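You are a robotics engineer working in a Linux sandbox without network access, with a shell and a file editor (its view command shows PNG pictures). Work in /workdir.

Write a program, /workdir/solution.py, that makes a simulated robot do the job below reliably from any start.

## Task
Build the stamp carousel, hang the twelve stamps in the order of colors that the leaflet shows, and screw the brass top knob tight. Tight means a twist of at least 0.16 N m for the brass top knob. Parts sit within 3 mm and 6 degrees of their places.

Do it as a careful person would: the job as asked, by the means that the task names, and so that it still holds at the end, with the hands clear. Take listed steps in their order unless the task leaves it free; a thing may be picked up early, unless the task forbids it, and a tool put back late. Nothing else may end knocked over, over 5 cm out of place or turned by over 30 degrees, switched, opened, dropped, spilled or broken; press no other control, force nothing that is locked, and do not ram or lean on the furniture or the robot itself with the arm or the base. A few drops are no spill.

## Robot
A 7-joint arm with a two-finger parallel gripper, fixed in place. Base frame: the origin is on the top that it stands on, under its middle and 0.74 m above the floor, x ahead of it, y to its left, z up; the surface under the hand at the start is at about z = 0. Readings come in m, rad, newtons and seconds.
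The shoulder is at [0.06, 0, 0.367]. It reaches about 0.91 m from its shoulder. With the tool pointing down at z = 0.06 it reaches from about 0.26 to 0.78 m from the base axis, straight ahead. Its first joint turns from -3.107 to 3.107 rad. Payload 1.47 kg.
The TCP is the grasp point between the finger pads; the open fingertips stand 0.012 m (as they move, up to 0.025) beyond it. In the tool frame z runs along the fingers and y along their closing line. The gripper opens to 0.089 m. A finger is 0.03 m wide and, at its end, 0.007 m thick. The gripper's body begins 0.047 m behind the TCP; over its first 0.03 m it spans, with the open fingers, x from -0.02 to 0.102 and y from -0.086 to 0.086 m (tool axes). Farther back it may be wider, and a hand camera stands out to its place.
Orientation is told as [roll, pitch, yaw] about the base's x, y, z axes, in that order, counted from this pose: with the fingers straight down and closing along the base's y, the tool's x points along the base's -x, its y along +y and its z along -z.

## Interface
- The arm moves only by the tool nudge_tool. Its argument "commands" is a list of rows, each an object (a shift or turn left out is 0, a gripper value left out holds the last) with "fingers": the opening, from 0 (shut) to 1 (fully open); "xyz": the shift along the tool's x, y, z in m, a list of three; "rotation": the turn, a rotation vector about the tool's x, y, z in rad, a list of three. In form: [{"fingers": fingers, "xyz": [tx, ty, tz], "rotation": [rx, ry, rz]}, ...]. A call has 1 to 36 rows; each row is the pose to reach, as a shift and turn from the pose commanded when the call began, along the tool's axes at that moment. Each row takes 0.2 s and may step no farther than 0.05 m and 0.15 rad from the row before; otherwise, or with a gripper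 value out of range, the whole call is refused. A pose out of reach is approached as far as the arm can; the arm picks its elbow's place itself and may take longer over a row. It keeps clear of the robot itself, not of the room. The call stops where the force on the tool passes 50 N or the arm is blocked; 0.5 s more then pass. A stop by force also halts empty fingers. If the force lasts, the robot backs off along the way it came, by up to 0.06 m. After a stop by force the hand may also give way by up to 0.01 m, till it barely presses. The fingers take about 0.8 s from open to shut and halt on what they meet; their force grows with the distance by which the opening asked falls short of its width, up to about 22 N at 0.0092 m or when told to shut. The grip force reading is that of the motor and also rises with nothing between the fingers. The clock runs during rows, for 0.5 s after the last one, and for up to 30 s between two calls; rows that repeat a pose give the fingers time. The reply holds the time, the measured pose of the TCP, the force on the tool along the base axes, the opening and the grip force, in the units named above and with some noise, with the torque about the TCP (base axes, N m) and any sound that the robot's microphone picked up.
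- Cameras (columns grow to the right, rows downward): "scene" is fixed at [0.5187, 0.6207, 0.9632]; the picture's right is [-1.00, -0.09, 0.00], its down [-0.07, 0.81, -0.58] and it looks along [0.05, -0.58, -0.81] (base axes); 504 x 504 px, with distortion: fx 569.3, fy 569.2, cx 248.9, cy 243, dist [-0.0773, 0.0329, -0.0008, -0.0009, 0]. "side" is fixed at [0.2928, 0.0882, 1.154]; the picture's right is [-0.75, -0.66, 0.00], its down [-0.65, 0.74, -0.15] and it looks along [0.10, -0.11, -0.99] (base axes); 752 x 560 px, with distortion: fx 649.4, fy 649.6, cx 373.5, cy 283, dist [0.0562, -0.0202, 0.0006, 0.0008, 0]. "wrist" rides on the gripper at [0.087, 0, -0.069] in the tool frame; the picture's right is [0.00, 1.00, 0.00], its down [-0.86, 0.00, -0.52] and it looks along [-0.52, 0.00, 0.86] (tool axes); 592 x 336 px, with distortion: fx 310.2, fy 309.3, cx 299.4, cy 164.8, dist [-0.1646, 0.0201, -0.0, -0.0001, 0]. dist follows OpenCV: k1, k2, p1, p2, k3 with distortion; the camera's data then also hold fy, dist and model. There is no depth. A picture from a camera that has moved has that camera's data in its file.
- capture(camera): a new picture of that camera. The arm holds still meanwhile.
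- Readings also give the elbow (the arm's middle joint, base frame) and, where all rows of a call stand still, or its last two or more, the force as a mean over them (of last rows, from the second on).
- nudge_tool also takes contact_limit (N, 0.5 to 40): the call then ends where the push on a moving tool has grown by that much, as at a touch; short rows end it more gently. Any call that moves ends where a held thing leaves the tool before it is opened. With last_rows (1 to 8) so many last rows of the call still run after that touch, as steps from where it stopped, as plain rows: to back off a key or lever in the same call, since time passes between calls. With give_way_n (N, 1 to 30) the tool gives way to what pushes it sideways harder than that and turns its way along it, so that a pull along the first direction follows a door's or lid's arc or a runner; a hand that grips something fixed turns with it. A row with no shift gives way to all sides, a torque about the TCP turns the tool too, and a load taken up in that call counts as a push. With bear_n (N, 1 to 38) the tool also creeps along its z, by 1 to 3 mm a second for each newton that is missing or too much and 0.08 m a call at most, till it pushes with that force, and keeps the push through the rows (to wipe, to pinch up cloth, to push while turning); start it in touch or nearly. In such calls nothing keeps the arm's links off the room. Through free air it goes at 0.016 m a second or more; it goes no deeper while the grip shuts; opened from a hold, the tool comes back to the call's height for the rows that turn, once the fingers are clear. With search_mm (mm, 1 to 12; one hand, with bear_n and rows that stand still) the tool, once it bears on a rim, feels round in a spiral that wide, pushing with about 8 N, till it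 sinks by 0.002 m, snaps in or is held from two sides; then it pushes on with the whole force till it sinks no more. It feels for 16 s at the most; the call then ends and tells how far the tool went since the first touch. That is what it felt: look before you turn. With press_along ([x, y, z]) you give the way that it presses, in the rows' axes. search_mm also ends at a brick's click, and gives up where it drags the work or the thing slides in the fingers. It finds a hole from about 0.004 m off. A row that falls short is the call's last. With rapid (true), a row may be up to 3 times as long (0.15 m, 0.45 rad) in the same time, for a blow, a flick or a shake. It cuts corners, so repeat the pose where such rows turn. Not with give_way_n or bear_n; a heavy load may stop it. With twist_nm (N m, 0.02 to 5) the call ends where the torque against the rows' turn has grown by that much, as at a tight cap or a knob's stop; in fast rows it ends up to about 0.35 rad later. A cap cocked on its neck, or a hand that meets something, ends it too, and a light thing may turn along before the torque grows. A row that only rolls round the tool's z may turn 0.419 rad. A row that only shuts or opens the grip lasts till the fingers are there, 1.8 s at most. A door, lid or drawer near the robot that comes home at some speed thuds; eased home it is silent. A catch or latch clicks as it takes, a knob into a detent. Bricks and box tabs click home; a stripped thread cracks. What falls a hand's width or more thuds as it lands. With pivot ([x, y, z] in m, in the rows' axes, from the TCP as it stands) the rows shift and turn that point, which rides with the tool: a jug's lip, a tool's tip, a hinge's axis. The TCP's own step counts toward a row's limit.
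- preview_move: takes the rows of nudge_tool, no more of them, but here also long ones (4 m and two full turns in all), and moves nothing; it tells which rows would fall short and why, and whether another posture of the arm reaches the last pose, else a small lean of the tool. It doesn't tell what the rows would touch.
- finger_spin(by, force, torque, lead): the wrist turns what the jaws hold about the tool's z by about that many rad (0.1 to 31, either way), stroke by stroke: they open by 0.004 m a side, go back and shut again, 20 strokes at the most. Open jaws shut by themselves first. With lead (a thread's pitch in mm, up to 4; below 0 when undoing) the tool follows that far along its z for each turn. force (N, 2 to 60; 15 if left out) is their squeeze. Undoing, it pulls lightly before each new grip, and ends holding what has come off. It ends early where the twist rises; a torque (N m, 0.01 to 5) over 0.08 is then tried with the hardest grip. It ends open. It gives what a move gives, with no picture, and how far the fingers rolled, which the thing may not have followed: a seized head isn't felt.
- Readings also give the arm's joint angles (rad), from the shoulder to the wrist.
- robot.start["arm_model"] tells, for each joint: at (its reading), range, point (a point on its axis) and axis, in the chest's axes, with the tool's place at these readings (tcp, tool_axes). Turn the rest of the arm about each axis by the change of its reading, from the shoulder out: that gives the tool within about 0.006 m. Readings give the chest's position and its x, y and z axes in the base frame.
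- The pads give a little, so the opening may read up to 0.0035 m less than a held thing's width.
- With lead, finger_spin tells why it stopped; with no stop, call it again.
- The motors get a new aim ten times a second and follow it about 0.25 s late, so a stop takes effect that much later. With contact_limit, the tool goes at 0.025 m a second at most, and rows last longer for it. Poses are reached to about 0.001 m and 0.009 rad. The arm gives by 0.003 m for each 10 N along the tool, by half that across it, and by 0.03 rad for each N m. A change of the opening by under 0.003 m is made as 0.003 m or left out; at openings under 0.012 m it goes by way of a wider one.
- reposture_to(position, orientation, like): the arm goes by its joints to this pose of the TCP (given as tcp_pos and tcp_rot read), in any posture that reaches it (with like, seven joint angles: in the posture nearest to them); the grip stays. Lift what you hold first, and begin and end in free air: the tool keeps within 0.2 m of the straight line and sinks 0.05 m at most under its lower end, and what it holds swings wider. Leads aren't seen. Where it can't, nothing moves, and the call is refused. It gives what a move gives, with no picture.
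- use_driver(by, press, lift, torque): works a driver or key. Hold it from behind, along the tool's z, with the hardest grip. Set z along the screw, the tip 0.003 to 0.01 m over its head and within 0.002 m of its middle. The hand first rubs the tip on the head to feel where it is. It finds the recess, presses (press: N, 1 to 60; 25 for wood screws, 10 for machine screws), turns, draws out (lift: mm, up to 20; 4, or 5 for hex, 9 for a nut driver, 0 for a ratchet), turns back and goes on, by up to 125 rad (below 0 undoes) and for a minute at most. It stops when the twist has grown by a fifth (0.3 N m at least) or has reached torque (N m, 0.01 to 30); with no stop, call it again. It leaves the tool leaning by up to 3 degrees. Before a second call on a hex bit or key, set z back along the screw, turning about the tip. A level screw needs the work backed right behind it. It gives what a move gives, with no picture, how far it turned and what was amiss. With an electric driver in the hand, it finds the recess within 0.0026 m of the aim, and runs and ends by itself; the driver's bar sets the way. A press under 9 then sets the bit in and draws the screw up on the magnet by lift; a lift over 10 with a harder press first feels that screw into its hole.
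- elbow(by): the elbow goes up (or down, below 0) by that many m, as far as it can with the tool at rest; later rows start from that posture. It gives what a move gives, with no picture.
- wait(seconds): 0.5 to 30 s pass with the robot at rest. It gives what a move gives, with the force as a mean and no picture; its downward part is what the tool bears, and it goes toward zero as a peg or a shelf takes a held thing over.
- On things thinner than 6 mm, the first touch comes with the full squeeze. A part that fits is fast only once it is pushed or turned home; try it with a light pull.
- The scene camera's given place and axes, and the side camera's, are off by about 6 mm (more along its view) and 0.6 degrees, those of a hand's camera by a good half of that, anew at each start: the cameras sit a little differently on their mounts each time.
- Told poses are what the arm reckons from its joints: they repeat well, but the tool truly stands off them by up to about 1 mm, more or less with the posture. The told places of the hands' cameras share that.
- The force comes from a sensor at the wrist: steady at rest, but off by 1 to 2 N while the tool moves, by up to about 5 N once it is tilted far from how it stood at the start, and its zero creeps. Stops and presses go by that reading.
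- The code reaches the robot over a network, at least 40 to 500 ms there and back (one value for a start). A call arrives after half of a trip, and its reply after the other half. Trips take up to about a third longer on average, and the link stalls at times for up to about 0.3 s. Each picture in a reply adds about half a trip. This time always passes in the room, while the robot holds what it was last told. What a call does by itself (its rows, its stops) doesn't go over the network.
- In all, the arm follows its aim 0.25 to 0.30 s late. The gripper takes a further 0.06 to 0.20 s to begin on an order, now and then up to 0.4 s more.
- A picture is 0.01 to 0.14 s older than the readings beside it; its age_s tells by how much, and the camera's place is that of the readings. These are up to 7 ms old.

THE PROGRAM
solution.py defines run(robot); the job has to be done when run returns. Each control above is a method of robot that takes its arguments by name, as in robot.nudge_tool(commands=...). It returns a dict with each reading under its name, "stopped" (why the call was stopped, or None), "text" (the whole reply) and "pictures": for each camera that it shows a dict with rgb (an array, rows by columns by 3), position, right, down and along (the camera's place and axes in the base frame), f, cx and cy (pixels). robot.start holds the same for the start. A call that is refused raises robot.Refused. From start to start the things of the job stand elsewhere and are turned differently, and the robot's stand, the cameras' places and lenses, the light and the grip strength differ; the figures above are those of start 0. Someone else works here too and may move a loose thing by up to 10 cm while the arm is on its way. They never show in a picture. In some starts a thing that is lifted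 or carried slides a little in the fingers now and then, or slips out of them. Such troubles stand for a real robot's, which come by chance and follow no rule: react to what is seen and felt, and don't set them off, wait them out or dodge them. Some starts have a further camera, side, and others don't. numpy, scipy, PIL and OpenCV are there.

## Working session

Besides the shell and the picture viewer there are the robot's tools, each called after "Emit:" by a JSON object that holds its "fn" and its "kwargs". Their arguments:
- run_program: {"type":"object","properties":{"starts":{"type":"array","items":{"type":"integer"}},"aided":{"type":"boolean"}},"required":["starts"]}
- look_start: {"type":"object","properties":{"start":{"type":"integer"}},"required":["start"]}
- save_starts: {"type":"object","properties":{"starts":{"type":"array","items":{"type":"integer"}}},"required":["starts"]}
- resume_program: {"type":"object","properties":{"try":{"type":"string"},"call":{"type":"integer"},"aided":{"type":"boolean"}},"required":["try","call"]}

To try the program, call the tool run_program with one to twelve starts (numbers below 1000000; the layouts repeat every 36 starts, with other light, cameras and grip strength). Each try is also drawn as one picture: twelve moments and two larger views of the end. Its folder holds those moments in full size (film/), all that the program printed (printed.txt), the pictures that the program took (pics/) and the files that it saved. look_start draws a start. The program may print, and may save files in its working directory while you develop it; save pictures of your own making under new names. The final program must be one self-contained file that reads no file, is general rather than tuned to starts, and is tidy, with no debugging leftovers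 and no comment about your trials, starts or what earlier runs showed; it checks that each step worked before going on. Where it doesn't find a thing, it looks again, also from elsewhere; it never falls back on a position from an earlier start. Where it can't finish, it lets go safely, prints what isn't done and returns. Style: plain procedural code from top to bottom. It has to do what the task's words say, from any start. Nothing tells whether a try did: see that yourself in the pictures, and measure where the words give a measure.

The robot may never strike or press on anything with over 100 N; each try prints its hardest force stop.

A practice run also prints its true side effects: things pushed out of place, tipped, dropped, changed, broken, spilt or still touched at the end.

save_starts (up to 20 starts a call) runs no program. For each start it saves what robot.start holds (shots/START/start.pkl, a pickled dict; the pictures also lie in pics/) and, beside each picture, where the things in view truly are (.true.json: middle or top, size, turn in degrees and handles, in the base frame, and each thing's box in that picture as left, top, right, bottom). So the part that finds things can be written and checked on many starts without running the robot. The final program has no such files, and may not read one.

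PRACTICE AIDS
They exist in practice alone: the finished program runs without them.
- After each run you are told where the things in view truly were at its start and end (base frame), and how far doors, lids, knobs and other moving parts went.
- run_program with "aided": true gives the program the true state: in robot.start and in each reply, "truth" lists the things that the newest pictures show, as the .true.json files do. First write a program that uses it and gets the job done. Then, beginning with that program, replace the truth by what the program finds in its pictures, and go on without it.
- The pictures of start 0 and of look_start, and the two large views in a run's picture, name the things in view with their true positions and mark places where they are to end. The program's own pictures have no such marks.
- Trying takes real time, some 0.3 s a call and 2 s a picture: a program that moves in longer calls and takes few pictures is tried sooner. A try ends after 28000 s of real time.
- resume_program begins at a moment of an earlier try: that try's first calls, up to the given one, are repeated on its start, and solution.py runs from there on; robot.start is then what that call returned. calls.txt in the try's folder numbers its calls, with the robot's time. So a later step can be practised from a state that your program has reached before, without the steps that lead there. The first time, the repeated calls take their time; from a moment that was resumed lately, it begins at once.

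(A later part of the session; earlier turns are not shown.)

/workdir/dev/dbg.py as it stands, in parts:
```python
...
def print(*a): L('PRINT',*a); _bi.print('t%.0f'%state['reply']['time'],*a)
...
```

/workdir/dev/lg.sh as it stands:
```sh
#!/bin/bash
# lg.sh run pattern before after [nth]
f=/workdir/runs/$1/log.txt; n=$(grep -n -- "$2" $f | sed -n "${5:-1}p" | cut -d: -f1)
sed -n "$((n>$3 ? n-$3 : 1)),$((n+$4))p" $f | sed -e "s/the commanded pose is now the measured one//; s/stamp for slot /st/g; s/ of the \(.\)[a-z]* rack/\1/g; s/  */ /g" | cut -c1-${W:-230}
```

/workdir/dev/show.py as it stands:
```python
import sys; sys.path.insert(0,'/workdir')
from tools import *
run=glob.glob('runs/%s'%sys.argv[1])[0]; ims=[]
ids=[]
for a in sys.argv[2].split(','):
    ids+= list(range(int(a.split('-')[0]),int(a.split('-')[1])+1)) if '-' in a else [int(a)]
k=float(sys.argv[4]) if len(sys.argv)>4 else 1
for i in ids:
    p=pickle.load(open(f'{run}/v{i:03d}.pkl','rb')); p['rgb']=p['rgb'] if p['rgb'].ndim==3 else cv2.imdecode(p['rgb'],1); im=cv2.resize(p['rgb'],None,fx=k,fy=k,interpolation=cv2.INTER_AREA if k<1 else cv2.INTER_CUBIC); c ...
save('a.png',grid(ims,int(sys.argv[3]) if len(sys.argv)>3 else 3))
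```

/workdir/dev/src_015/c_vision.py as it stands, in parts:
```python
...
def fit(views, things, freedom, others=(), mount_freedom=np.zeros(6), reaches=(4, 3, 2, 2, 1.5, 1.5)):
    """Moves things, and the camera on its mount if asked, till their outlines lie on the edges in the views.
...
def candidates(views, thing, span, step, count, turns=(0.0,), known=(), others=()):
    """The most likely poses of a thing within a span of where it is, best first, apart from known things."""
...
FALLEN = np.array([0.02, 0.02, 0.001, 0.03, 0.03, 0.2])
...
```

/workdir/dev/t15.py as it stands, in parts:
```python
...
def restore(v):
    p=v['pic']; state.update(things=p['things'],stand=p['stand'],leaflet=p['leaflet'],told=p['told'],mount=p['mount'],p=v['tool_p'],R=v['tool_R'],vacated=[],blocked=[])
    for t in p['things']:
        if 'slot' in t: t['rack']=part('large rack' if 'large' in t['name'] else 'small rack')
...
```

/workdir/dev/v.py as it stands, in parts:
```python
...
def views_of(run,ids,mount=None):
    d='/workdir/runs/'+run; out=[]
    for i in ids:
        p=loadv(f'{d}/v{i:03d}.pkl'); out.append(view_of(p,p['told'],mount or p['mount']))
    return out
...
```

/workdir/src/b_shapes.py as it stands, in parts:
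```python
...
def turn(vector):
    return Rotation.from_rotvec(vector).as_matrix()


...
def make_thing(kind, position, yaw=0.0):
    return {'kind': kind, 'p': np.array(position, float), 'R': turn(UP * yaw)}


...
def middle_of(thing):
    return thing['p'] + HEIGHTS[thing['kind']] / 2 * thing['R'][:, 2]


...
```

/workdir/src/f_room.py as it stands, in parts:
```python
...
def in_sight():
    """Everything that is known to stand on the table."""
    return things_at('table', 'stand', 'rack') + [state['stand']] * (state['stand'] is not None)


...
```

Emit:
{"fn": "run_program", "kwargs": {"starts": [45,50,51,52,53,55,57,58,59,61,62,63]}}

```text
start 45: the program ran to its end; ended at 1149 s after 434 calls; force stops 0; side effects: none; picture: runs/016_start45/film.png
truly, at the start (base frame, m): carousel stand middle [0.445, 0.028, 0.115], turned -144.0 degrees; long sleeve middle [0.203, -0.062, 0.029], turned -135.0 degrees; large stamp rack middle [0.694, 0.269, 0.014], turned -126.0 degrees; red stamp middle [0.197, -0.243, 0.032], turned -135.0 degrees; orange stamp middle [0.284, -0.243, 0.032], turned -135.0 degrees; yellow stamp middle [0.24, -0.112, 0.032], turned -135.0 degrees; green stamp middle [0.328, -0.112, 0.032], turned -135.0 degrees; teal stamp middle [0.153, -0.199, 0.032], turned -135.0 degrees; blue stamp middle [0.372, -0.156, 0.032], turned -135.0 degrees; purple stamp middle [0.24, -0.199, 0.032], turned -135.0 degrees; pink stamp middle [0.24, -0.287, 0.032], turned -135.0 degrees; long sleeve middle [0.146, -0.118, 0.029], turned -135.0 degrees; small stamp rack middle [0.512, 0.224, 0.014], turned -126.0 degrees; black stamp middle [0.328, -0.199, 0.032], turned -135.0 degrees; white stamp middle [0.197, -0.156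, 0.032], turned -135.0 degrees; brown stamp middle [0.284, -0.156, 0.032], turned -135.0 degrees
truly, at the end (base frame, m): carousel stand middle [0.445, 0.028, 0.115], turned -144.0 degrees; large stamp rack middle [0.446, 0.028, 0.082], turned -143.0 degrees; red stamp middle [0.508, 0.019, 0.067], turned -169.0 degrees; orange stamp middle [0.496, 0.066, 0.066], turned -138.0 degrees; yellow stamp middle [0.454, 0.091, 0.066], turned -99.0 degrees; green stamp middle [0.407, 0.078, 0.067], turned -97.0 degrees; teal stamp middle [0.384, 0.036, 0.068], turned 116.0 degrees; blue stamp middle [0.396, -0.01, 0.069], turned -10.0 degrees; purple stamp middle [0.438, -0.034, 0.069], turned 82.0 degrees; pink stamp middle [0.483, -0.022, 0.069], turned 169.0 degrees; long sleeve middle [0.445, 0.028, 0.117], turned -6.0 degrees; small stamp rack middle [0.445, 0.028, 0.152], turned -95.0 degrees; black stamp middle [0.485, 0.024, 0.137], turned 169.0 degrees; white stamp middle [0.45, 0.068, 0.137], turned -83.0 degrees; brown stamp middle [0.405, 0.031, 0.138], turned 58.0 degrees; grey stamp middle [0.442, -0.012, 0.139], turned 63.0 degrees
t1148 Done.

start 50: the program ran to its end; ended at 616 s after 304 calls; force stops 0; side effects: none; picture: runs/016_start50/film.png
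truly, at the start (base frame, m): carousel stand middle [0.447, 0.067, 0.115], turned -123.0 degrees; long sleeve middle [0.238, -0.026, 0.029], turned -135.0 degrees; large stamp rack middle [0.72, 0.257, 0.014], turned -156.0 degrees; red stamp middle [0.232, -0.208, 0.032], turned -135.0 degrees; orange stamp middle [0.32, -0.208, 0.032], turned -135.0 degrees; yellow stamp middle [0.276, -0.076, 0.032], turned -135.0 degrees; green stamp middle [0.363, -0.076, 0.032], turned -135.0 degrees; teal stamp middle [0.188, -0.164, 0.032], turned -135.0 degrees; blue stamp middle [0.407, -0.12, 0.032], turned -135.0 degrees; purple stamp middle [0.276, -0.164, 0.032], turned -135.0 degrees; pink stamp middle [0.276, -0.252, 0.032], turned -135.0 degrees; long sleeve middle [0.182, -0.083, 0.029], turned -135.0 degrees; small stamp rack middle [0.54, 0.312, 0.014], turned -156.0 degrees; black stamp middle [0.363, -0.164, 0.032], turned -135.0 degrees; white stamp middle [0.232, -0.12, 0.032], turned -135.0 degrees; brown stamp middle [0.32, -0.12, 0.032], turned -135.0 degrees
truly, at the end (base frame, m): carousel stand middle [0.447, 0.067, 0.115], turned -123.0 degrees; long sleeve middle [0.447, 0.067, 0.047], turned -114.0 degrees; large stamp rack middle [0.447, 0.067, 0.082], turned 163.0 degrees; red stamp middle [0.232, -0.208, 0.032], turned -135.0 degrees; orange stamp middle [0.32, -0.208, 0.032], turned -135.0 degrees; yellow stamp middle [0.276, -0.076, 0.032], turned -135.0 degrees; green stamp middle [0.364, -0.076, 0.032], turned -135.0 degrees; teal stamp middle [0.244, -0.187, 0.018], turned -107.0 degrees; blue stamp middle [0.407, -0.12, 0.032], turned -135.0 degrees; purple stamp middle [0.276, -0.164, 0.032], turned -135.0 degrees; pink stamp middle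 [0.276, -0.252, 0.032], turned -135.0 degrees; long sleeve middle [0.182, -0.083, 0.029], turned -135.0 degrees; small stamp rack middle [0.54, 0.312, 0.014], turned -156.0 degrees; black stamp middle [0.364, -0.164, 0.032], turned -135.0 degrees; white stamp middle [0.232, -0.12, 0.032], turned -135.0 degrees; brown stamp middle [0.32, -0.12, 0.032], turned -135.0 degrees
t201 Trying again: the stamp for slot 5 of the large rack slipped out of the fingers.
t281 Trying again: the arm didn't get to where it has to be (out of reach).
t364 Trying again: the arm didn't get to where it has to be (out of reach).
t454 Trying again: the arm didn't get to where it has to be (out of reach).
t538 Trying again: the arm didn't get to where it has to be (out of reach).
t614 Not done: the arm didn't get to where it has to be (out of reach). The knob isn't tight; not in place: dish, knob, long sleeve, short sleeve, small rack, stamp.

start 51: the program ran to its end; ended at 965 s after 385 calls; force stops 0; side effects: none; picture: runs/016_start51/film.png
truly, at the start (base frame, m): carousel stand middle [0.502, 0.034, 0.115], turned -133.0 degrees; long sleeve middle [0.274, -0.062, 0.029], turned -135.0 degrees; large stamp rack middle [0.754, 0.219, 0.014], turned -138.0 degrees; red stamp middle [0.267, -0.243, 0.032], turned -135.0 degrees; orange stamp middle [0.355, -0.243, 0.032], turned -135.0 degrees; yellow stamp middle [0.311, -0.112, 0.032], turned -135.0 degrees; green stamp middle [0.399, -0.112, 0.032], turned -135.0 degrees; teal stamp middle [0.223, -0.199, 0.032], turned -135.0 degrees; blue stamp middle [0.443, -0.156, 0.032], turned -135.0 degrees; purple stamp middle [0.311, -0.199, 0.032], turned -135.0 degrees; pink stamp middle [0.311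, -0.287, 0.032], turned -135.0 degrees; long sleeve middle [0.217, -0.118, 0.029], turned -135.0 degrees; small stamp rack middle [0.566, 0.214, 0.014], turned -138.0 degrees; black stamp middle [0.399, -0.199, 0.032], turned -135.0 degrees; white stamp middle [0.267, -0.156, 0.032], turned -135.0 degrees; brown stamp middle [0.355, -0.156, 0.032], turned -135.0 degrees
truly, at the end (base frame, m): carousel stand middle [0.502, 0.034, 0.115], turned -133.0 degrees; large stamp rack middle [0.503, 0.034, 0.082], turned 175.0 degrees; red stamp middle [0.55, 0.073, 0.067], turned -130.0 degrees; orange stamp middle [0.508, 0.095, 0.066], turned -95.0 degrees; yellow stamp middle [0.464, 0.081, 0.066], turned -92.0 degrees; green stamp middle [0.441, 0.038, 0.068], turned -48.0 degrees; teal stamp middle [0.456, -0.007, 0.069], turned 86.0 degrees; blue stamp middle [0.499, -0.028, 0.069], turned 69.0 degrees; purple stamp middle [0.543, -0.014, 0.069], turned 86.0 degrees; pink stamp middle [0.565, 0.029, 0.068], turned -149.0 degrees; small stamp rack middle [0.503, 0.034, 0.152], turned -50.0 degrees; black stamp middle [0.534, 0.06, 0.137], turned -153.0 degrees; white stamp middle [0.478, 0.065, 0.137], turned -53.0 degrees; brown stamp middle [0.473, 0.008, 0.138], turned -31.0 degrees; grey stamp middle [0.53, 0.003, 0.139], turned 95.0 degrees; short sleeve middle [0.503, 0.034, 0.174], turned -80.0 degrees
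t965 Done.

start 52: the program ran to its end; ended at 867 s after 346 calls; force stops 0; side effects: none; picture: runs/016_start52/film.png
truly, at the start (base frame, m): carousel stand middle [0.537, 0.045, 0.115], turned -132.0 degrees; long sleeve middle [0.309, -0.026, 0.029], turned -135.0 degrees; large stamp rack middle [0.799, 0.301, 0.014], turned -135.0 degrees; red stamp middle [0.303, -0.208, 0.032], turned -135.0 degrees; orange stamp middle [0.39, -0.208, 0.032], turned -135.0 degrees; yellow stamp middle [0.346, -0.076, 0.032], turned -135.0 degrees; green stamp middle [0.434, -0.076, 0.032], turned -135.0 degrees; teal stamp middle [0.259, -0.164, 0.032], turned -135.0 degrees; blue stamp middle [0.478, -0.12, 0.032], turned -135.0 degrees; purple stamp middle [0.346, -0.164, 0.032], turned -135.0 degrees; pink stamp middle [0.346, -0.252, 0.032], turned -135.0 degrees; long sleeve middle [0.252, -0.083, 0.029], turned -135.0 degrees; small stamp rack middle [0.612, 0.287, 0.014], turned -135.0 degrees; black stamp middle [0.434, -0.164, 0.032], turned -135.0 degrees; white stamp middle [0.303, -0.12, 0.032], turned -135.0 degrees; brown stamp middle [0.39, -0.12, 0.032], turned -135.0 degrees
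truly, at the end (base frame, m): carousel stand middle [0.538, 0.045, 0.115], turned -132.0 degrees; long sleeve middle [0.537, 0.045, 0.047], turned -163.0 degrees; large stamp rack middle [0.537, 0.045, 0.082], turned -140.0 degrees; red stamp middle [0.599, 0.041, 0.068], turned 176.0 degrees; orange stamp middle [0.584, 0.086, 0.067], turned -148.0 degrees; yellow stamp middle [0.543, 0.106, 0.066], turned -138.0 degrees; green stamp middle [0.497, 0.093, 0.066], turned -95.0 degrees; teal stamp middle [0.476, 0.049, 0.067], turned -4.0 degrees; blue stamp middle [0.491, 0.005, 0.069], turned -3.0 degrees; purple stamp middle [0.534, -0.016, 0.069], turned 41.0 degrees; pink stamp middle [0.578, -0.001, 0.069], turned 130.0 degrees; long sleeve middle [0.538, 0.045, 0.117], turned -139.0 degrees; small stamp rack middle [0.538, 0.045, 0.152], turned -93.0 degrees; black stamp middle [0.579, 0.043, 0.138], turned 159.0 degrees; white stamp middle [0.54, 0.086, 0.137], turned -108.0 degrees; brown stamp middle [0.499, 0.047, 0.138], turned -76.0 degrees
t866 Done.

start 53: the program ran to its end; ended at 900 s after 360 calls; force stops 0; side effects: none; picture: runs/016_start53/film.png
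truly, at the start (base frame, m): carousel stand middle [0.545, 0.067, 0.115], turned -139.0 degrees; long sleeve middle [0.309, -0.026, 0.029], turned -135.0 degrees; large stamp rack middle [0.83, 0.28, 0.014], turned -124.0 degrees; red stamp middle [0.303, -0.208, 0.032], turned -135.0 degrees; orange stamp middle [0.39, -0.208, 0.032], turned -135.0 degrees; yellow stamp middle [0.346, -0.076, 0.032], turned -135.0 degrees; green stamp middle [0.434, -0.076, 0.032], turned -135.0 degrees; teal stamp middle [0.259, -0.164, 0.032], turned -135.0 degrees; blue stamp middle [0.478, -0.12, 0.032], turned -135.0 degrees; purple stamp middle [0.346, -0.164, 0.032], turned -135.0 degrees; pink stamp middle [0.346, -0.252, 0.032], turned -135.0 degrees; long sleeve middle [0.252, -0.083, 0.029], turned -135.0 degrees; small stamp rack middle [0.648, 0.231, 0.014], turned -124.0 degrees; black stamp middle [0.434, -0.164, 0.032], turned -135.0 degrees; white stamp middle [0.303, -0.12, 0.032], turned -135.0 degrees; brown stamp middle [0.39, -0.12, 0.032], turned -135.0 degrees
truly, at the end (base frame, m): carousel stand middle [0.545, 0.067, 0.115], turned -139.0 degrees; long sleeve middle [0.545, 0.067, 0.047], turned -171.0 degrees; large stamp rack middle [0.545, 0.067, 0.082], turned -177.0 degrees; red stamp middle [0.606, 0.07, 0.067], turned -177.0 degrees; orange stamp middle [0.586, 0.112, 0.066], turned -140.0 degrees; yellow stamp middle [0.542, 0.129, 0.066], turned -152.0 degrees; green stamp middle [0.498, 0.109, 0.067], turned -88.0 degrees; teal stamp middle [0.484, 0.063, 0.068], turned 3.0 degrees; blue stamp middle [0.504, 0.02, 0.069], turned 7.0 degrees; purple stamp middle [0.549, 0.004, 0.069], turned 48.0 degrees; pink stamp middle [0.591, 0.026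, 0.069], turned 139.0 degrees; long sleeve middle [0.545, 0.067, 0.117], turned -136.0 degrees; small stamp rack middle [0.545, 0.067, 0.152], turned -85.0 degrees; black stamp middle [0.585, 0.07, 0.138], turned 169.0 degrees; white stamp middle [0.542, 0.107, 0.137], turned -100.0 degrees; brown stamp middle [0.505, 0.062, 0.138], turned -65.0 degrees
t900 Done.

start 55: the program ran to its end; ended at 992 s after 418 calls; force stops 0; side effects: none; picture: runs/016_start55/film.png
truly, at the start (base frame, m): carousel stand middle [0.423, -0.349, 0.115], turned 173.0 degrees; long sleeve middle [0.2, -0.237, 0.029], turned -180.0 degrees; large stamp rack middle [0.79, -0.384, 0.014], turned -166.0 degrees; red stamp middle [0.067, -0.361, 0.032], turned -180.0 degrees; orange stamp middle [0.129, -0.423, 0.032], turned -180.0 degrees; yellow stamp middle [0.191, -0.299, 0.032], turned -180.0 degrees; green stamp middle [0.253, -0.361, 0.032], turned -180.0 degrees; teal stamp middle [0.067, -0.299, 0.032], turned -180.0 degrees; blue stamp middle [0.253, -0.423, 0.032], turned -180.0 degrees; purple stamp middle [0.129, -0.361, 0.032], turned -180.0 degrees; pink stamp middle [0.067, -0.423, 0.032], turned -180.0 degrees; long sleeve middle [0.12, -0.237, 0.029], turned -180.0 degrees; small stamp rack middle [0.622, -0.299, 0.014], turned -166.0 degrees; black stamp middle [0.191, -0.423, 0.032], turned -180.0 degrees; white stamp middle [0.129, -0.299, 0.032], turned -180.0 degrees; brown stamp middle [0.191, -0.361, 0.032], turned -180.0 degrees
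truly, at the end (base frame, m): carousel stand middle [0.418, -0.406, 0.115], turned 171.0 degrees; long sleeve middle [0.418, -0.406, 0.047], turned 141.0 degrees; large stamp rack middle [0.419, -0.406, 0.082], turned 171.0 degrees; red stamp middle [0.469, -0.368, 0.066], turned -143.0 degrees; orange stamp middle [0.429, -0.345, 0.066], turned -100.0 degrees; yellow stamp middle [0.381, -0.357, 0.068], turned -99.0 degrees; green stamp middle [0.357, -0.398, 0.069], turned -52.0 degrees; teal stamp middle [0.368, -0.444, 0.069], turned 37.0 degrees; blue stamp middle [0.41, -0.468, 0.069], turned 51.0 degrees; purple stamp middle [0.456, -0.456, 0.068], turned 82.0 degrees; pink stamp middle [0.481, -0.415, 0.066], turned 175.0 degrees; long sleeve middle [0.418, -0.406, 0.117], turned -166.0 degrees; small stamp rack middle [0.419, -0.406, 0.152], turned -141.0 degrees; black stamp middle [0.45, -0.381, 0.137], turned -158.0 degrees; white stamp middle [0.394, -0.376, 0.138], turned -59.0 degrees; brown stamp middle [0.389, -0.432, 0.139], turned -36.0 degrees
t992 Done.

start 57: the program ran to its end; ended at 975 s after 352 calls; force stops 0; side effects: none; picture: runs/016_start57/film.png
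truly, at the start (base frame, m): carousel stand middle [0.48, 0.017, 0.115], turned -156.0 degrees; long sleeve middle [0.274, -0.062, 0.029], turned -135.0 degrees; large stamp rack middle [0.762, 0.283, 0.014], turned -112.0 degrees; red stamp middle [0.267, -0.243, 0.032], turned -135.0 degrees; orange stamp middle [0.355, -0.243, 0.032], turned -135.0 degrees; yellow stamp middle [0.311, -0.112, 0.032], turned -135.0 degrees; green stamp middle [0.399, -0.112, 0.032], turned -135.0 degrees; teal stamp middle [0.223, -0.199, 0.032], turned -135.0 degrees; blue stamp middle [0.443, -0.156, 0.032], turned -135.0 degrees; purple stamp middle [0.311, -0.199, 0.032], turned -135.0 degrees; pink stamp middle [0.311, -0.287, 0.032], turned -135.0 degrees; long sleeve middle [0.217, -0.118, 0.029], turned -135.0 degrees; small stamp rack middle [0.595, 0.196, 0.014], turned -112.0 degrees; black stamp middle [0.399, -0.199, 0.032], turned -135.0 degrees; white stamp middle [0.267, -0.156, 0.032], turned -135.0 degrees; brown stamp middle [0.355, -0.156, 0.032], turned -135.0 degrees
truly, at the end (base frame, m): carousel stand middle [0.48, 0.017, 0.115], turned -156.0 degrees; long sleeve middle [0.48, 0.017, 0.047], turned -161.0 degrees; large stamp rack middle [0.48, 0.017, 0.082], turned -89.0 degrees; red stamp middle [0.542, 0.018, 0.067], turned -167.0 degrees; orange stamp middle [0.523, 0.061, 0.066], turned -135.0 degrees; yellow stamp middle [0.479, 0.079, 0.066], turned -134.0 degrees; green stamp middle [0.435, 0.06, 0.067], turned -93.0 degrees; teal stamp middle [0.419, 0.015, 0.068], turned 46.0 degrees; blue stamp middle [0.438, -0.029, 0.069], turned 2.0 degrees; purple stamp middle [0.482, -0.046, 0.069], turned 47.0 degrees; pink stamp middle [0.525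, -0.026, 0.068], turned 136.0 degrees; long sleeve middle [0.48, 0.017, 0.117], turned -99.0 degrees; small stamp rack middle [0.48, 0.017, 0.152], turned -88.0 degrees; black stamp middle [0.521, 0.019, 0.137], turned 172.0 degrees; white stamp middle [0.479, 0.057, 0.137], turned -94.0 degrees; brown stamp middle [0.44, 0.015, 0.138], turned -69.0 degrees
t975 Done.

start 58: the program ran to its end; ended at 856 s after 345 calls; force stops 0; side effects: none; picture: runs/016_start58/film.png
truly, at the start (base frame, m): carousel stand middle [0.416, -0.339, 0.115], turned 169.0 degrees; long sleeve middle [0.2, -0.237, 0.029], turned -180.0 degrees; large stamp rack middle [0.774, -0.346, 0.014], turned -173.0 degrees; red stamp middle [0.067, -0.361, 0.032], turned -180.0 degrees; orange stamp middle [0.129, -0.423, 0.032], turned -180.0 degrees; yellow stamp middle [0.191, -0.299, 0.032], turned -180.0 degrees; green stamp middle [0.253, -0.361, 0.032], turned -180.0 degrees; teal stamp middle [0.067, -0.299, 0.032], turned -180.0 degrees; blue stamp middle [0.253, -0.423, 0.032], turned -180.0 degrees; purple stamp middle [0.129, -0.361, 0.032], turned -180.0 degrees; pink stamp middle [0.067, -0.423, 0.032], turned -180.0 degrees; long sleeve middle [0.12, -0.237, 0.029], turned -180.0 degrees; small stamp rack middle [0.618, -0.242, 0.014], turned -173.0 degrees; black stamp middle [0.191, -0.423, 0.032], turned -180.0 degrees; white stamp middle [0.129, -0.299, 0.032], turned -180.0 degrees; brown stamp middle [0.191, -0.361, 0.032], turned -180.0 degrees
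truly, at the end (base frame, m): carousel stand middle [0.416, -0.339, 0.115], turned 169.0 degrees; long sleeve middle [0.416, -0.339, 0.047], turned 140.0 degrees; large stamp rack middle [0.416, -0.339, 0.082], turned 124.0 degrees; red stamp middle [0.467, -0.306, 0.066], turned -142.0 degrees; orange stamp middle [0.429, -0.28, 0.066], turned -107.0 degrees; yellow stamp middle [0.381, -0.288, 0.068], turned -100.0 degrees; green stamp middle [0.355, -0.328, 0.069], turned -51.0 degrees; teal stamp middle [0.365, -0.374, 0.069], turned 81.0 degrees; blue stamp middle [0.404, -0.399, 0.069], turned 60.0 degrees; purple stamp middle [0.45, -0.39, 0.068], turned 169.0 degrees; pink stamp middle [0.476, -0.352, 0.066], turned 172.0 degrees; long sleeve middle [0.416, -0.339, 0.117], turned -163.0 degrees; small stamp rack middle [0.416, -0.339, 0.152], turned -145.0 degrees; black stamp middle [0.449, -0.317, 0.137], turned -158.0 degrees; white stamp middle [0.392, -0.307, 0.138], turned -61.0 degrees; brown stamp middle [0.384, -0.364, 0.139], turned -39.0 degrees
t856 Done.

start 59: the program ran to its end; ended at 900 s after 363 calls; force stops 0; side effects: none; picture: runs/016_start59/film.png
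truly, at the start (base frame, m): carousel stand middle [0.503, 0.117, 0.115], turned -138.0 degrees; long sleeve middle [0.274, 0.009, 0.029], turned -135.0 degrees; large stamp rack middle [0.78, 0.312, 0.014], turned -139.0 degrees; red stamp middle [0.267, -0.173, 0.032], turned -135.0 degrees; orange stamp middle [0.355, -0.173, 0.032], turned -135.0 degrees; yellow stamp middle [0.311, -0.041, 0.032], turned -135.0 degrees; green stamp middle [0.399, -0.041, 0.032], turned -135.0 degrees; teal stamp middle [0.223, -0.129, 0.032], turned -135.0 degrees; blue stamp middle [0.443, -0.085, 0.032], turned -135.0 degrees; purple stamp middle [0.311, -0.129, 0.032], turned -135.0 degrees; pink stamp middle [0.311, -0.216, 0.032], turned -135.0 degrees; long sleeve middle [0.217, -0.047, 0.029], turned -135.0 degrees; small stamp rack middle [0.592, 0.311, 0.014], turned -139.0 degrees; black stamp middle [0.399, -0.129, 0.032], turned -135.0 degrees; white stamp middle [0.267, -0.085, 0.032], turned -135.0 degrees; brown stamp middle [0.355, -0.085, 0.032], turned -135.0 degrees
truly, at the end (base frame, m): carousel stand middle [0.503, 0.117, 0.115], turned -138.0 degrees; large stamp rack middle [0.503, 0.117, 0.082], turned -131.0 degrees; orange stamp middle [0.544, 0.164, 0.066], turned -142.0 degrees; yellow stamp middle [0.499, 0.179, 0.066], turned -126.0 degrees; green stamp middle [0.458, 0.158, 0.067], turned -82.0 degrees; teal stamp middle [0.443, 0.113, 0.068], turned 48.0 degrees; blue stamp middle [0.464, 0.07, 0.069], turned 5.0 degrees; small stamp rack middle [0.503, 0.117, 0.152], turned -84.0 degrees; black stamp middle [0.542, 0.121, 0.137], turned 165.0 degrees; white stamp middle [0.499, 0.157, 0.137], turned -103.0 degrees; brown stamp middle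 [0.464, 0.112, 0.138], turned -62.0 degrees; clip dish middle [0.503, 0.117, 0.2], turned -127.0 degrees; brass top knob middle [0.503, 0.117, 0.227], turned -95.0 degrees; carousel parts tray middle [0.702, 0.311, 0.007], turned -139.0 degrees; stamp tray middle [0.311, -0.085, 0.008], turned -135.0 degrees
t900 Done.

start 61: the program ran to its end; ended at 966 s after 364 calls; force stops 0; side effects: none; picture: runs/016_start61/film.png
truly, at the start (base frame, m): carousel stand middle [0.471, 0.028, 0.115], turned -130.0 degrees; long sleeve middle [0.244, -0.02, 0.029], turned -135.0 degrees; large stamp rack middle [0.702, 0.246, 0.014], turned -141.0 degrees; red stamp middle [0.237, -0.202, 0.032], turned -135.0 degrees; orange stamp middle [0.325, -0.202, 0.032], turned -135.0 degrees; yellow stamp middle [0.282, -0.07, 0.032], turned -135.0 degrees; green stamp middle [0.369, -0.071, 0.032], turned -135.0 degrees; teal stamp middle [0.194, -0.158, 0.032], turned -135.0 degrees; blue stamp middle [0.413, -0.115, 0.032], turned -135.0 degrees; purple stamp middle [0.281, -0.158, 0.032], turned -135.0 degrees; pink stamp middle [0.281, -0.246, 0.032], turned -135.0 degrees; long sleeve middle [0.188, -0.076, 0.029], turned -135.0 degrees; small stamp rack middle [0.514, 0.25, 0.014], turned -141.0 degrees; black stamp middle [0.369, -0.158, 0.032], turned -135.0 degrees; white stamp middle [0.238, -0.114, 0.032], turned -135.0 degrees; brown stamp middle [0.325, -0.114, 0.032], turned -135.0 degrees
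truly, at the end (base frame, m): carousel stand middle [0.455, 0.09, 0.115], turned -135.0 degrees; long sleeve middle [0.455, 0.09, 0.047], turned -165.0 degrees; large stamp rack middle [0.455, 0.09, 0.082], turned -178.0 degrees; red stamp middle [0.516, 0.093, 0.068], turned -168.0 degrees; orange stamp middle [0.497, 0.136, 0.066], turned -137.0 degrees; yellow stamp middle [0.453, 0.152, 0.066], turned -93.0 degrees; green stamp middle [0.41, 0.131, 0.066], turned -86.0 degrees; teal stamp middle [0.394, 0.087, 0.068], turned 48.0 degrees; blue stamp middle [0.414, 0.044, 0.069], turned 8.0 degrees; purple stamp middle [0.459, 0.029, 0.069], turned 87.0 degrees; pink stamp middle [0.501, 0.049, 0.069], turned 92.0 degrees; long sleeve middle [0.455, 0.09, 0.117], turned 2.0 degrees; small stamp rack middle [0.455, 0.09, 0.152], turned -85.0 degrees; black stamp middle [0.495, 0.093, 0.138], turned 169.0 degrees; white stamp middle [0.452, 0.13, 0.137], turned -85.0 degrees; brown stamp middle [0.416, 0.085, 0.138], turned -66.0 degrees
t966 Done.

start 62: the program ran to its end; ended at 1021 s after 406 calls; force stops 0; side effects: none; picture: runs/016_start62/film.png
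truly, at the start (base frame, m): carousel stand middle [0.44, 0.053, 0.115], turned -125.0 degrees; long sleeve middle [0.238, -0.026, 0.029], turned -135.0 degrees; large stamp rack middle [0.728, 0.309, 0.014], turned -118.0 degrees; red stamp middle [0.232, -0.208, 0.032], turned -135.0 degrees; orange stamp middle [0.32, -0.208, 0.032], turned -135.0 degrees; yellow stamp middle [0.276, -0.076, 0.032], turned -135.0 degrees; green stamp middle [0.363, -0.076, 0.032], turned -135.0 degrees; teal stamp middle [0.188, -0.164, 0.032], turned -135.0 degrees; blue stamp middle [0.407, -0.12, 0.032], turned -135.0 degrees; purple stamp middle [0.276, -0.164, 0.032], turned -135.0 degrees; pink stamp middle [0.276, -0.252, 0.032], turned -135.0 degrees; long sleeve middle [0.182, -0.083, 0.029], turned -135.0 degrees; small stamp rack middle [0.553, 0.239, 0.014], turned -118.0 degrees; black stamp middle [0.363, -0.164, 0.032], turned -135.0 degrees; white stamp middle [0.232, -0.12, 0.032], turned -135.0 degrees; brown stamp middle [0.32, -0.12, 0.032], turned -135.0 degrees
truly, at the end (base frame, m): carousel stand middle [0.44, 0.053, 0.115], turned -125.0 degrees; long sleeve middle [0.439, 0.053, 0.047], turned -154.0 degrees; large stamp rack middle [0.439, 0.053, 0.082], turned -135.0 degrees; red stamp middle [0.501, 0.054, 0.068], turned -170.0 degrees; orange stamp middle [0.482, 0.097, 0.067], turned -139.0 degrees; yellow stamp middle [0.439, 0.116, 0.066], turned -95.0 degrees; green stamp middle [0.395, 0.096, 0.066], turned -89.0 degrees; teal stamp middle [0.377, 0.052, 0.068], turned 45.0 degrees; blue stamp middle [0.395, 0.009, 0.069], turned -1.0 degrees; purple stamp middle [0.44, -0.008, 0.069], turned 42.0 degrees; pink stamp middle [0.484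, 0.01, 0.069], turned 132.0 degrees; long sleeve middle [0.44, 0.053, 0.117], turned -14.0 degrees; small stamp rack middle [0.439, 0.053, 0.152], turned -87.0 degrees; black stamp middle [0.478, 0.056, 0.138], turned 168.0 degrees; white stamp middle [0.437, 0.093, 0.137], turned -104.0 degrees; brown stamp middle [0.4, 0.051, 0.138], turned -65.0 degrees
t1021 Done.

start 63: the program ran to its end; ended at 924 s after 381 calls; force stops 0; side effects: none; picture: runs/016_start63/film.png
truly, at the start (base frame, m): carousel stand middle [0.538, 0.107, 0.115], turned -140.0 degrees; long sleeve middle [0.309, 0.045, 0.029], turned -135.0 degrees; large stamp rack middle [0.804, 0.349, 0.014], turned -130.0 degrees; red stamp middle [0.303, -0.137, 0.032], turned -135.0 degrees; orange stamp middle [0.39, -0.137, 0.032], turned -135.0 degrees; yellow stamp middle [0.346, -0.006, 0.032], turned -135.0 degrees; green stamp middle [0.434, -0.006, 0.032], turned -135.0 degrees; teal stamp middle [0.259, -0.093, 0.032], turned -135.0 degrees; blue stamp middle [0.478, -0.05, 0.032], turned -135.0 degrees; purple stamp middle [0.346, -0.093, 0.032], turned -135.0 degrees; pink stamp middle [0.346, -0.181, 0.032], turned -135.0 degrees; long sleeve middle [0.252, -0.012, 0.029], turned -135.0 degrees; small stamp rack middle [0.619, 0.319, 0.014], turned -130.0 degrees; black stamp middle [0.434, -0.093, 0.032], turned -135.0 degrees; white stamp middle [0.303, -0.05, 0.032], turned -135.0 degrees; brown stamp middle [0.39, -0.05, 0.032], turned -135.0 degrees
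truly, at the end (base frame, m): carousel stand middle [0.538, 0.107, 0.115], turned -140.0 degrees; long sleeve middle [0.538, 0.107, 0.047], turned -172.0 degrees; large stamp rack middle [0.538, 0.107, 0.082], turned -168.0 degrees; red stamp middle [0.572, 0.16, 0.066], turned -138.0 degrees; orange stamp middle [0.525, 0.168, 0.066], turned -98.0 degrees; yellow stamp middle [0.485, 0.142, 0.067], turned -82.0 degrees; green stamp middle [0.477, 0.094, 0.068], turned -38.0 degrees; teal stamp middle [0.504, 0.055, 0.069], turned 98.0 degrees; blue stamp middle [0.551, 0.046, 0.069], turned 101.0 degrees; purple stamp middle [0.591, 0.073, 0.069], turned 98.0 degrees; pink stamp middle [0.598, 0.12, 0.067], turned 147.0 degrees; long sleeve middle [0.538, 0.107, 0.117], turned -140.0 degrees; small stamp rack middle [0.538, 0.107, 0.152], turned -121.0 degrees; black stamp middle [0.559, 0.141, 0.137], turned -151.0 degrees; white stamp middle [0.505, 0.128, 0.137], turned -66.0 degrees; brown stamp middle [0.518, 0.073, 0.139], turned -17.0 degrees
t924 Done.
```

```bash
cd /workdir; W=210 dev/lg.sh 016_start50 "slipped" 9 42
```

```text
>> pick st5l@[ 0.189 -0.1655 0.004 ]
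>>> plan_grasp st5l@[ 0.189 -0.1655 0.004 ]
<<< plan_grasp {'cost': 0.198, 'yaw': -3.159, 'lean': 0.2, 'opening': 0.04, 'room': 0.019}
 [70] nudge20 t194 [0.2061, -0.1655, 0.1447] [0.0, -0.2, 3.12] F [0.4, -0.3, 0.0] w 0.0396 q [-0.5, -0.4, -0.3, 3.0, -0.4, 0.7, -0.4]
 [71] picture v021 wrist 
 [72] nudge17 t198 [0.1923, -0.1658, 0.0695] [0.0, -0.2, 3.13] F [0.4, -0.2, -0.1] w 0.0396 q [-0.6, 0.0, -0.3, 3.0, -0.6, 0.3, -0.3]
 [73] nudge1 t199 [0.1923, -0.1656, 0.0695] [0.0, -0.2, 3.13] F [0.4, -0.1, 0.1] w 0.0236 q [-0.6, 0.0, -0.3, 3.0, -0.6, 0.3, -0.3]
>>> lift
 [74] nudge6 t201 [0.1916, -0.1655, 0.1341] [0.0, -0.2, 3.13] F [0.3, -0.2, 0.0] w 0.0 q [-0.6, -0.4, -0.3, 3.0, -0.4, 0.6, -0.5] stopped in row 6: the held thing left the tool; 
PRINT Trying again: the st5l slipped out of the fingers.
 [75] nudge1 t203 [0.1917, -0.1655, 0.1342] [0.0, -0.2, 3.13] F [0.0, -0.5, -0.1] w 0.034 q [-0.6, -0.4, -0.3, 3.0, -0.4, 0.6, -0.5]
 [76] nudge6 t204 [0.1998, -0.1653, 0.1734] [0.0, -0.2, 3.13] F [0.4, -0.1, -0.1] w 0.034 q [-0.5, -0.5, -0.3, 3.0, -0.4, 0.9, -0.5]
> insert_stamp st5l@[ 0.1884 -0.1657 0.0686] 2.4000
>> pick st5l@[ 0.1884 -0.1657 0.0686]
>>> hunt st5l@[ 0.1884 -0.1657 0.0686]
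 [77] nudge5 t206 [0.2583, -0.1868, 0.2342] [-0.0, -0.05, 2.87] F [0.0, -0.1, -0.1] w 0.0888 q [-0.5, -0.5, -0.3, 2.8, -0.2, 0.9, -0.3]
 [78] picture v022 wrist 
 [79] nudge11 t209 [0.2713, -0.0674, 0.2084] [-0.0, -0.31, -2.28] F [0.3, -0.4, -0.1] w 0.0888 q [-0.1, -0.6, -0.0, 2.9, -0.3, 1.0, -0.8]
 [80] picture v023 wrist 
 [81] nudge8 t214 [0.4605, -0.1533, 0.2343] [-0.0, -0.05, -2.96] F [0.3, 0.0, 0.0] w 0.0888 q [-0.2, 0.0, -0.2, 2.3, -0.0, 0.9, -0.5]
 [82] picture v024 wrist 
 [83] nudge12 t217 [0.3885, -0.0923, 0.2338] [0.0, -0.06, -1.56] F [0.1, -0.1, 0.1] w 0.0888 q [-0.1, -0.3, -0.2, 2.6, -0.2, 0.8, -1.7]
 [84] picture v025 wrist 
 [85] nudge9 t222 [0.2591, 0.1328, 0.2083] [-0.0, -0.31, -1.33] F [0.2, 0.0, 0.1] w 0.0888 q [0.4, -0.6, 0.5, 2.9, -0.0, 0.9, -1.0]
 [86] picture v026 wrist 
 [87] nudge11 t226 [0.3463, 0.0527, 0.235] [0.0, -0.06, -2.47] F [0.0, -0.3, -0.3] w 0.0888 q [-0.0, -0.5, 0.2, 2.7, 0.1, 0.9, -0.6]
 [88] picture v027 wrist 
 [89] nudge9 t231 [0.2843, -0.1889, 0.1598] [-0.0, -0.05, 3.04] F [0.0, 0.2, 0.2] w 0.0888 q [-0.6, -0.2, -0.2, 2.8, -0.1, 0.6, -0.5]
 [90] picture v028 wrist 
 [91] nudge12 t234 [0.2685, -0.1611, 0.1611] [-0.0, -0.06, -1.84] F [0.3, 0.1, 0.1] w 0.0888 q [-0.4, -0.4, -0.3, 3.0, -0.3, 0.6, -1.7]
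 [92] picture v029 wrist 
 [93] nudge11 t238 [0.1635, -0.1554, 0.1708] [0.0, -0.56, -3.08] F [0.9, -0.6, -0.2] w 0.0888 q [-0.7, -0.3, 0.0, 2.9, -0.4, 1.1, -0.4]
 [94] picture v030 wrist 
 [95] nudge1 t239 [0.1644, -0.1713, 0.1695] [-0.0, -0.56, 3.11] F [1.1, -0.8, -0.4] w 0.0888 q [-0.7, -0.2, 0.0, 2.8, -0.4, 1.1, -0.4]
 [96] picture v031 wrist 
 [97] nudge7 t244 [0.2029, -0.282, 0.2105] [0.0, -0.3, -2.68] F [0.8, -0.4, -0.1] w 0.0888 q [-0.7, -0.3, -0.2, 2.7, -0.5, 0.8, -1.0]
 [98] picture v032 wrist 
 [99] nudge1 t245 [0.1988, -0.2719, 0.208] [0.0, -0.3, -2.59] F [0.5, -0.6, 0.3] w 0.0888 q [-0.8, -0.3, -0.2, 2.8, -0.5, 0.8, -1.1]
 [100] picture v033 wrist 
 [101] nudge13 t251 [0.5854, -0.0392, 0.2077] [-0.0, -0.3, -1.4] F [0.2, -0.4, 0.1] w 0.0888 q [-0.2, 0.3, 0.2, 2.0, -0.5, 0.8, -1.4]
 [102] picture v034 wrist 
 [103] nudge4 t253 [0.6314, -0.0378, 0.2088] [0.0, -0.31, -1.74] F [0.4, -0.5, -0.1] w 0.0888 q [-0.1, 0.5, 0.2, 1.7, -0.5, 1.1, -1.1]
 [104] picture v035 wrist 
 [105] nudge10 t258 [0.4854, 0.1388, 0.2334] [-0.0, -0.06, -0.93] F [0.3, 0.1, -0.2] w 0.0888 q [-0.1, 0.0, 0.5, 2.3, -0.1, 0.8, -1.8]
 [106] picture v036 wrist 
 [107] nudge13 t262 [0.579, 0.1338, 0.2342] [-0.0, -0.05, -2.33] F [0.2, -0.2, 0.3] w 0.0888 q [-0.0, 0.4, 0.3, 1.9, -0.2, 1.0, -0.4]
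 [108] picture v037 wrist 
 [109] nudge9 t267 [0.3322, 0.3058, 0.2345] [0.0, -0.06, -1.76] F [-0.1, -0.2, -0.1] w 0.0888 q [0.2, -0.0, 0.6, 2.4, -0.0, 0.9, -0.5]
 [110] picture v038 wrist 
 [111] nudge12 t270 [0.2511, 0.261, 0.2344] [0.0, -0.05, -0.36] F [0.1, 0.3, 0.4] w 0.0888 q [0.5, -0.4, 0.4, 2.7, 0.2, 0.8, -1.9]
 [112] picture v039 wrist 
 [113] nudge11 t276 [-0.0156, 0.2482, 0.2157] [-0.02, -0.25, 0.09] F [0.0, 0.4, 0.4] w 0.0888 q [2.6, -0.6, -0.6, 2.8, -0.6, 1.1, -0.7] out of reach, approached as far as the arm can: row 8 (row 8: the arm woul
```

```bash
cd /workdir; grep -n "out of reach, app" runs/016_start50/log.txt | sed 's/.*nudge/nudge/' | cut -c1-330 | head -4; python dev/show.py 016_start50 21-25,28 2 1.3
```

```text
nudge11 t276 [-0.0156, 0.2482, 0.2157] [-0.02, -0.25, 0.09] F [0.0, 0.4, 0.4] w 0.0888 q [2.6, -0.6, -0.6, 2.8, -0.6, 1.1, -0.7] out of reach, approached as far as the arm can: row 8 (row 8: the arm would meet the robot's body; short by 0.01 m and 0.017 rad)
nudge3 t279 [-0.0153, 0.2495, 0.2402] [-0.03, -0.25, 0.09] F [-0.3, 0.3, 0.2] w 0.0888 q [2.7, -0.6, -0.6, 2.8, -0.6, 1.2, -0.7] out of reach, approached as far as the arm can: row 1 (row 1: the arm would meet the robot's body; short by 0.036 m and 0.07 rad)
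nudge5 t281 [-0.0152, 0.2489, 0.2656] [-0.03, -0.25, 0.09] F [-0.4, 0.4, 0.3] w 0.0888 q [2.7, -0.7, -0.6, 2.7, -0.6, 1.3, -0.7] out of reach, approached as far as the arm can: row 1 (row 1: the arm would meet the robot's body; short by 0.013 m and 0.017 rad)
nudge8 t359 [-0.1103, 0.259, 0.2207] [-0.06, -0.18, -1.14] F [0.2, -0.2, -0.6] w 0.0888 q [2.9, -0.4, -0.8, 2.6, -0.2, 1.0, 0.3] out of reach, approached as far as the arm can: row 5 (row 5: the arm would meet the robot's body; short by 0.037 m and 0.087 rad)
```

View /workdir/view/a.png

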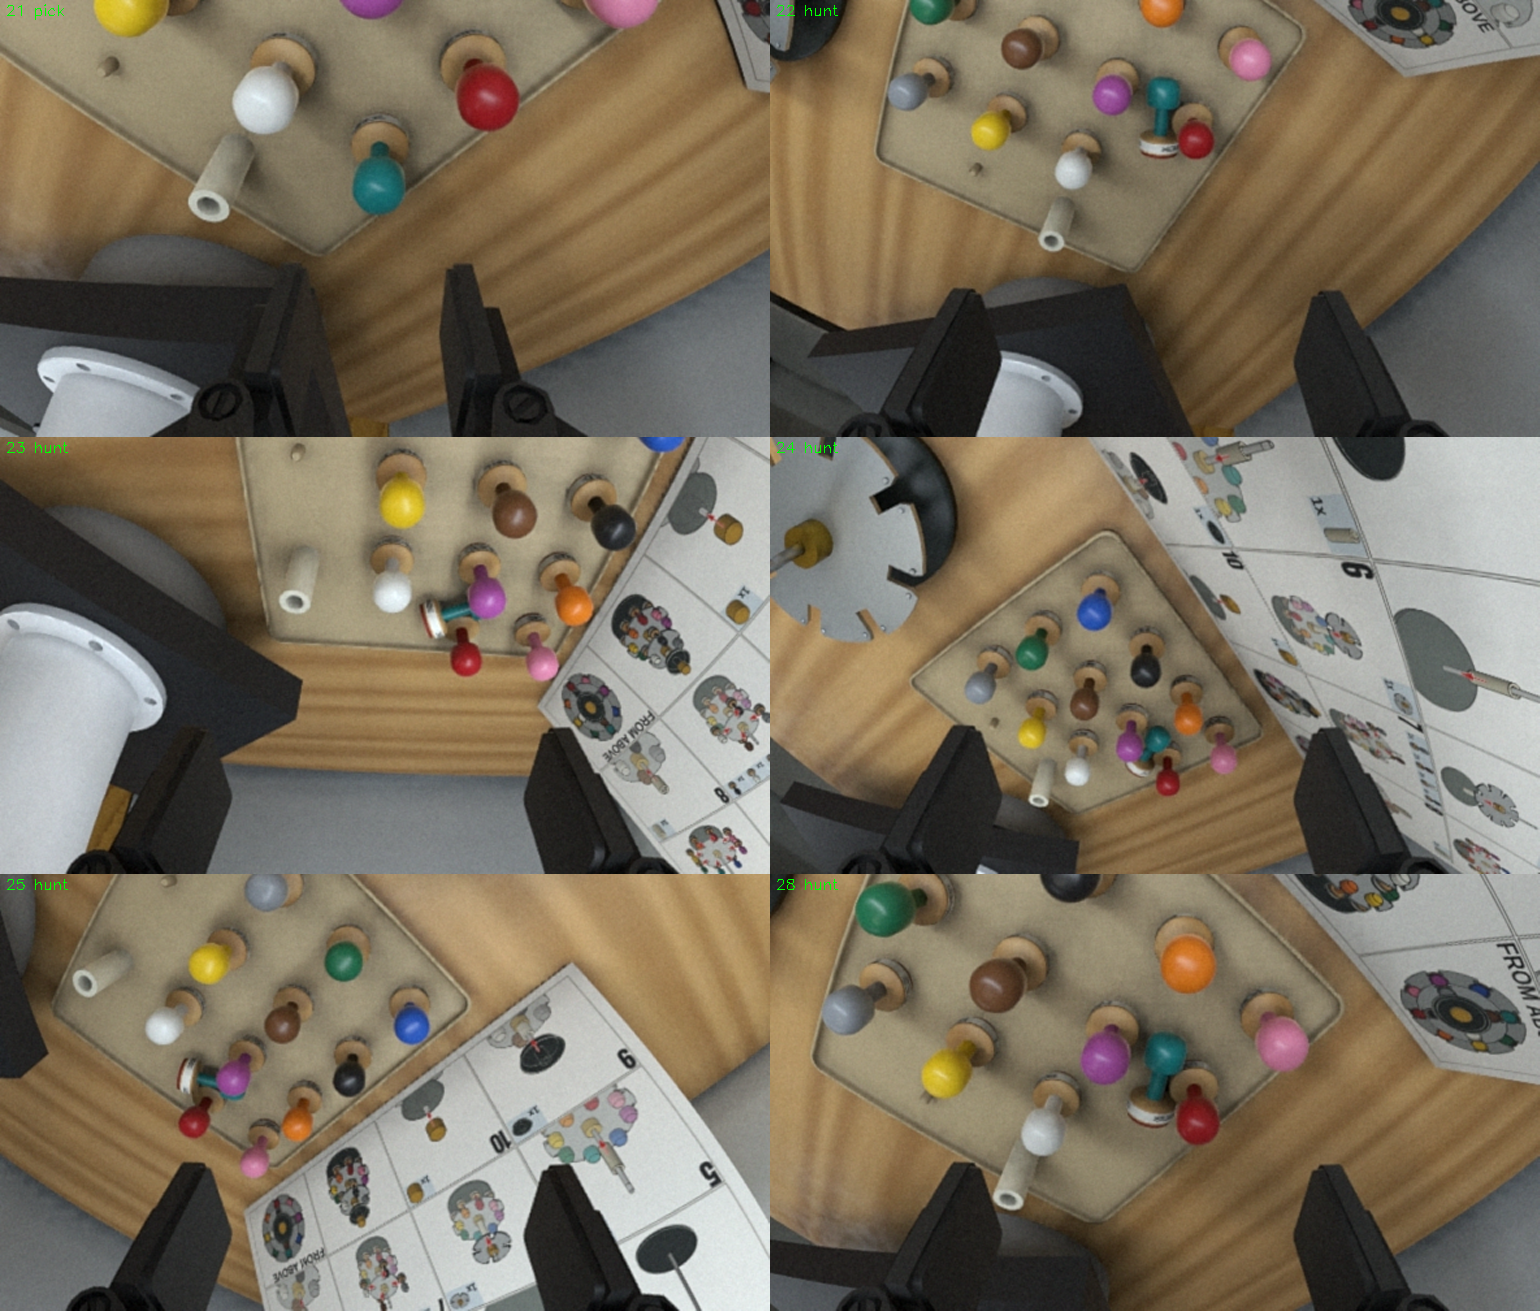

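```bash
cd /workdir; for r in 013_start1 013_start2; do W=170 dev/lg.sh $r "left the tool" 4 0; done; grep -l "left the tool" runs/*/log.txt; cat > dev/t33.py <<'E'
from t15 import *
for i in (22,23,24,25,28,29):
    v=views_of('016_start50',(i,))[0]; restore(v); t0=time.time()
    g=dict(make_thing('stamp',[0.244,-0.187,0.0176]),R=turn([0,1.67,0])); g['p']=g['p']-0.0277*g['R'][:,2]
    f=candidates([v],g,0.02,0.004,3,np.arange(0,2*np.pi,np.pi/12),others=in_sight()); fit([v],f,FALLEN,in_sight())
    print(i,[(middle_of(t).round(3),round(float(t['score']),2),round(float(t['match']),2)) for t in f[:2]],[round(1000*np.linalg.norm((middle_of(f[0])-middle_of(o))[:2])) for o in in_sight() if np.linalg.norm((middle_of(f[0])-middle_of(o))[:2])<0.045])
E
cd dev; python t33.py
```

```text
 [27] nudge17 t104 [0.2081, -0.2225, 0.0533] [0.0, -0.64, -2.23] F [0.5, 0.1, -0.1] w 0.0377 q [-1.0, 0.3, 0.4, 2.8, -1.5, 0.8, -0.1]
 [28] nudge1 t106 [0.2081, -0.2224, 0.0533] [0.0, -0.64, -2.23] F [0.2, 0.3, 0.4] w 0.0197 q [-1.0, 0.3, 0.4, 2.8, -1.5, 0.8, -0.1]
>>> lift
 [29] nudge6 t108 [0.2085, -0.2231, 0.1177] [0.0, -0.64, -2.23] F [0.7, 0.5, -0.3] w 0.0197 q [-1.0, -0.0, 0.4, 2.9, -1.2, 0.7, -0.5]
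 [30] nudge13 t111 [0.4525, -0.3407, 0.309] [-0.0, -0.63, -2.14] F [0.8, 0.2, -0.1] w 0.0 q [-0.9, 0.3, 0.5, 1.9, -0.8, 1.3, -1.1] heard: thud stopped in row 13: the held
runs/012_start2/log.txt
runs/013_start1/log.txt
runs/016_start50/log.txt
22 [(array([ 0.243, -0.189,  0.017]), 0.32, 0.78), (array([ 0.256, -0.173,  0.017]), 0.29, 0.37)] [41, 23]
23 [(array([ 0.246, -0.182,  0.018]), 0.35, 0.42), (array([ 0.254, -0.207,  0.018]), 0.3, 0.35)] [34, 31]
24 [(array([ 0.245, -0.188,  0.017]), 0.4, 0.55), (array([ 0.224, -0.177,  0.018]), 0.34, 0.31)] [38, 24]
25 [(array([ 0.268, -0.179,  0.018]), 0.3, 0.81), (array([ 0.25 , -0.206,  0.017]), 0.29, 0.35)] [16]
28 [(array([ 0.244, -0.189,  0.017]), 0.36, 0.8), (array([ 0.239, -0.169,  0.018]), 0.29, 0.27)] [40, 23]
29 [(array([ 0.244, -0.189,  0.017]), 0.36, 0.64), (array([ 0.264, -0.2  ,  0.018]), 0.29, 0.23)] [40, 23]grep: /workdir/runs/013_start2/log.txt: No such file or directory
sed: can't read /workdir/runs/013_start2/log.txt: No such file or directory
```

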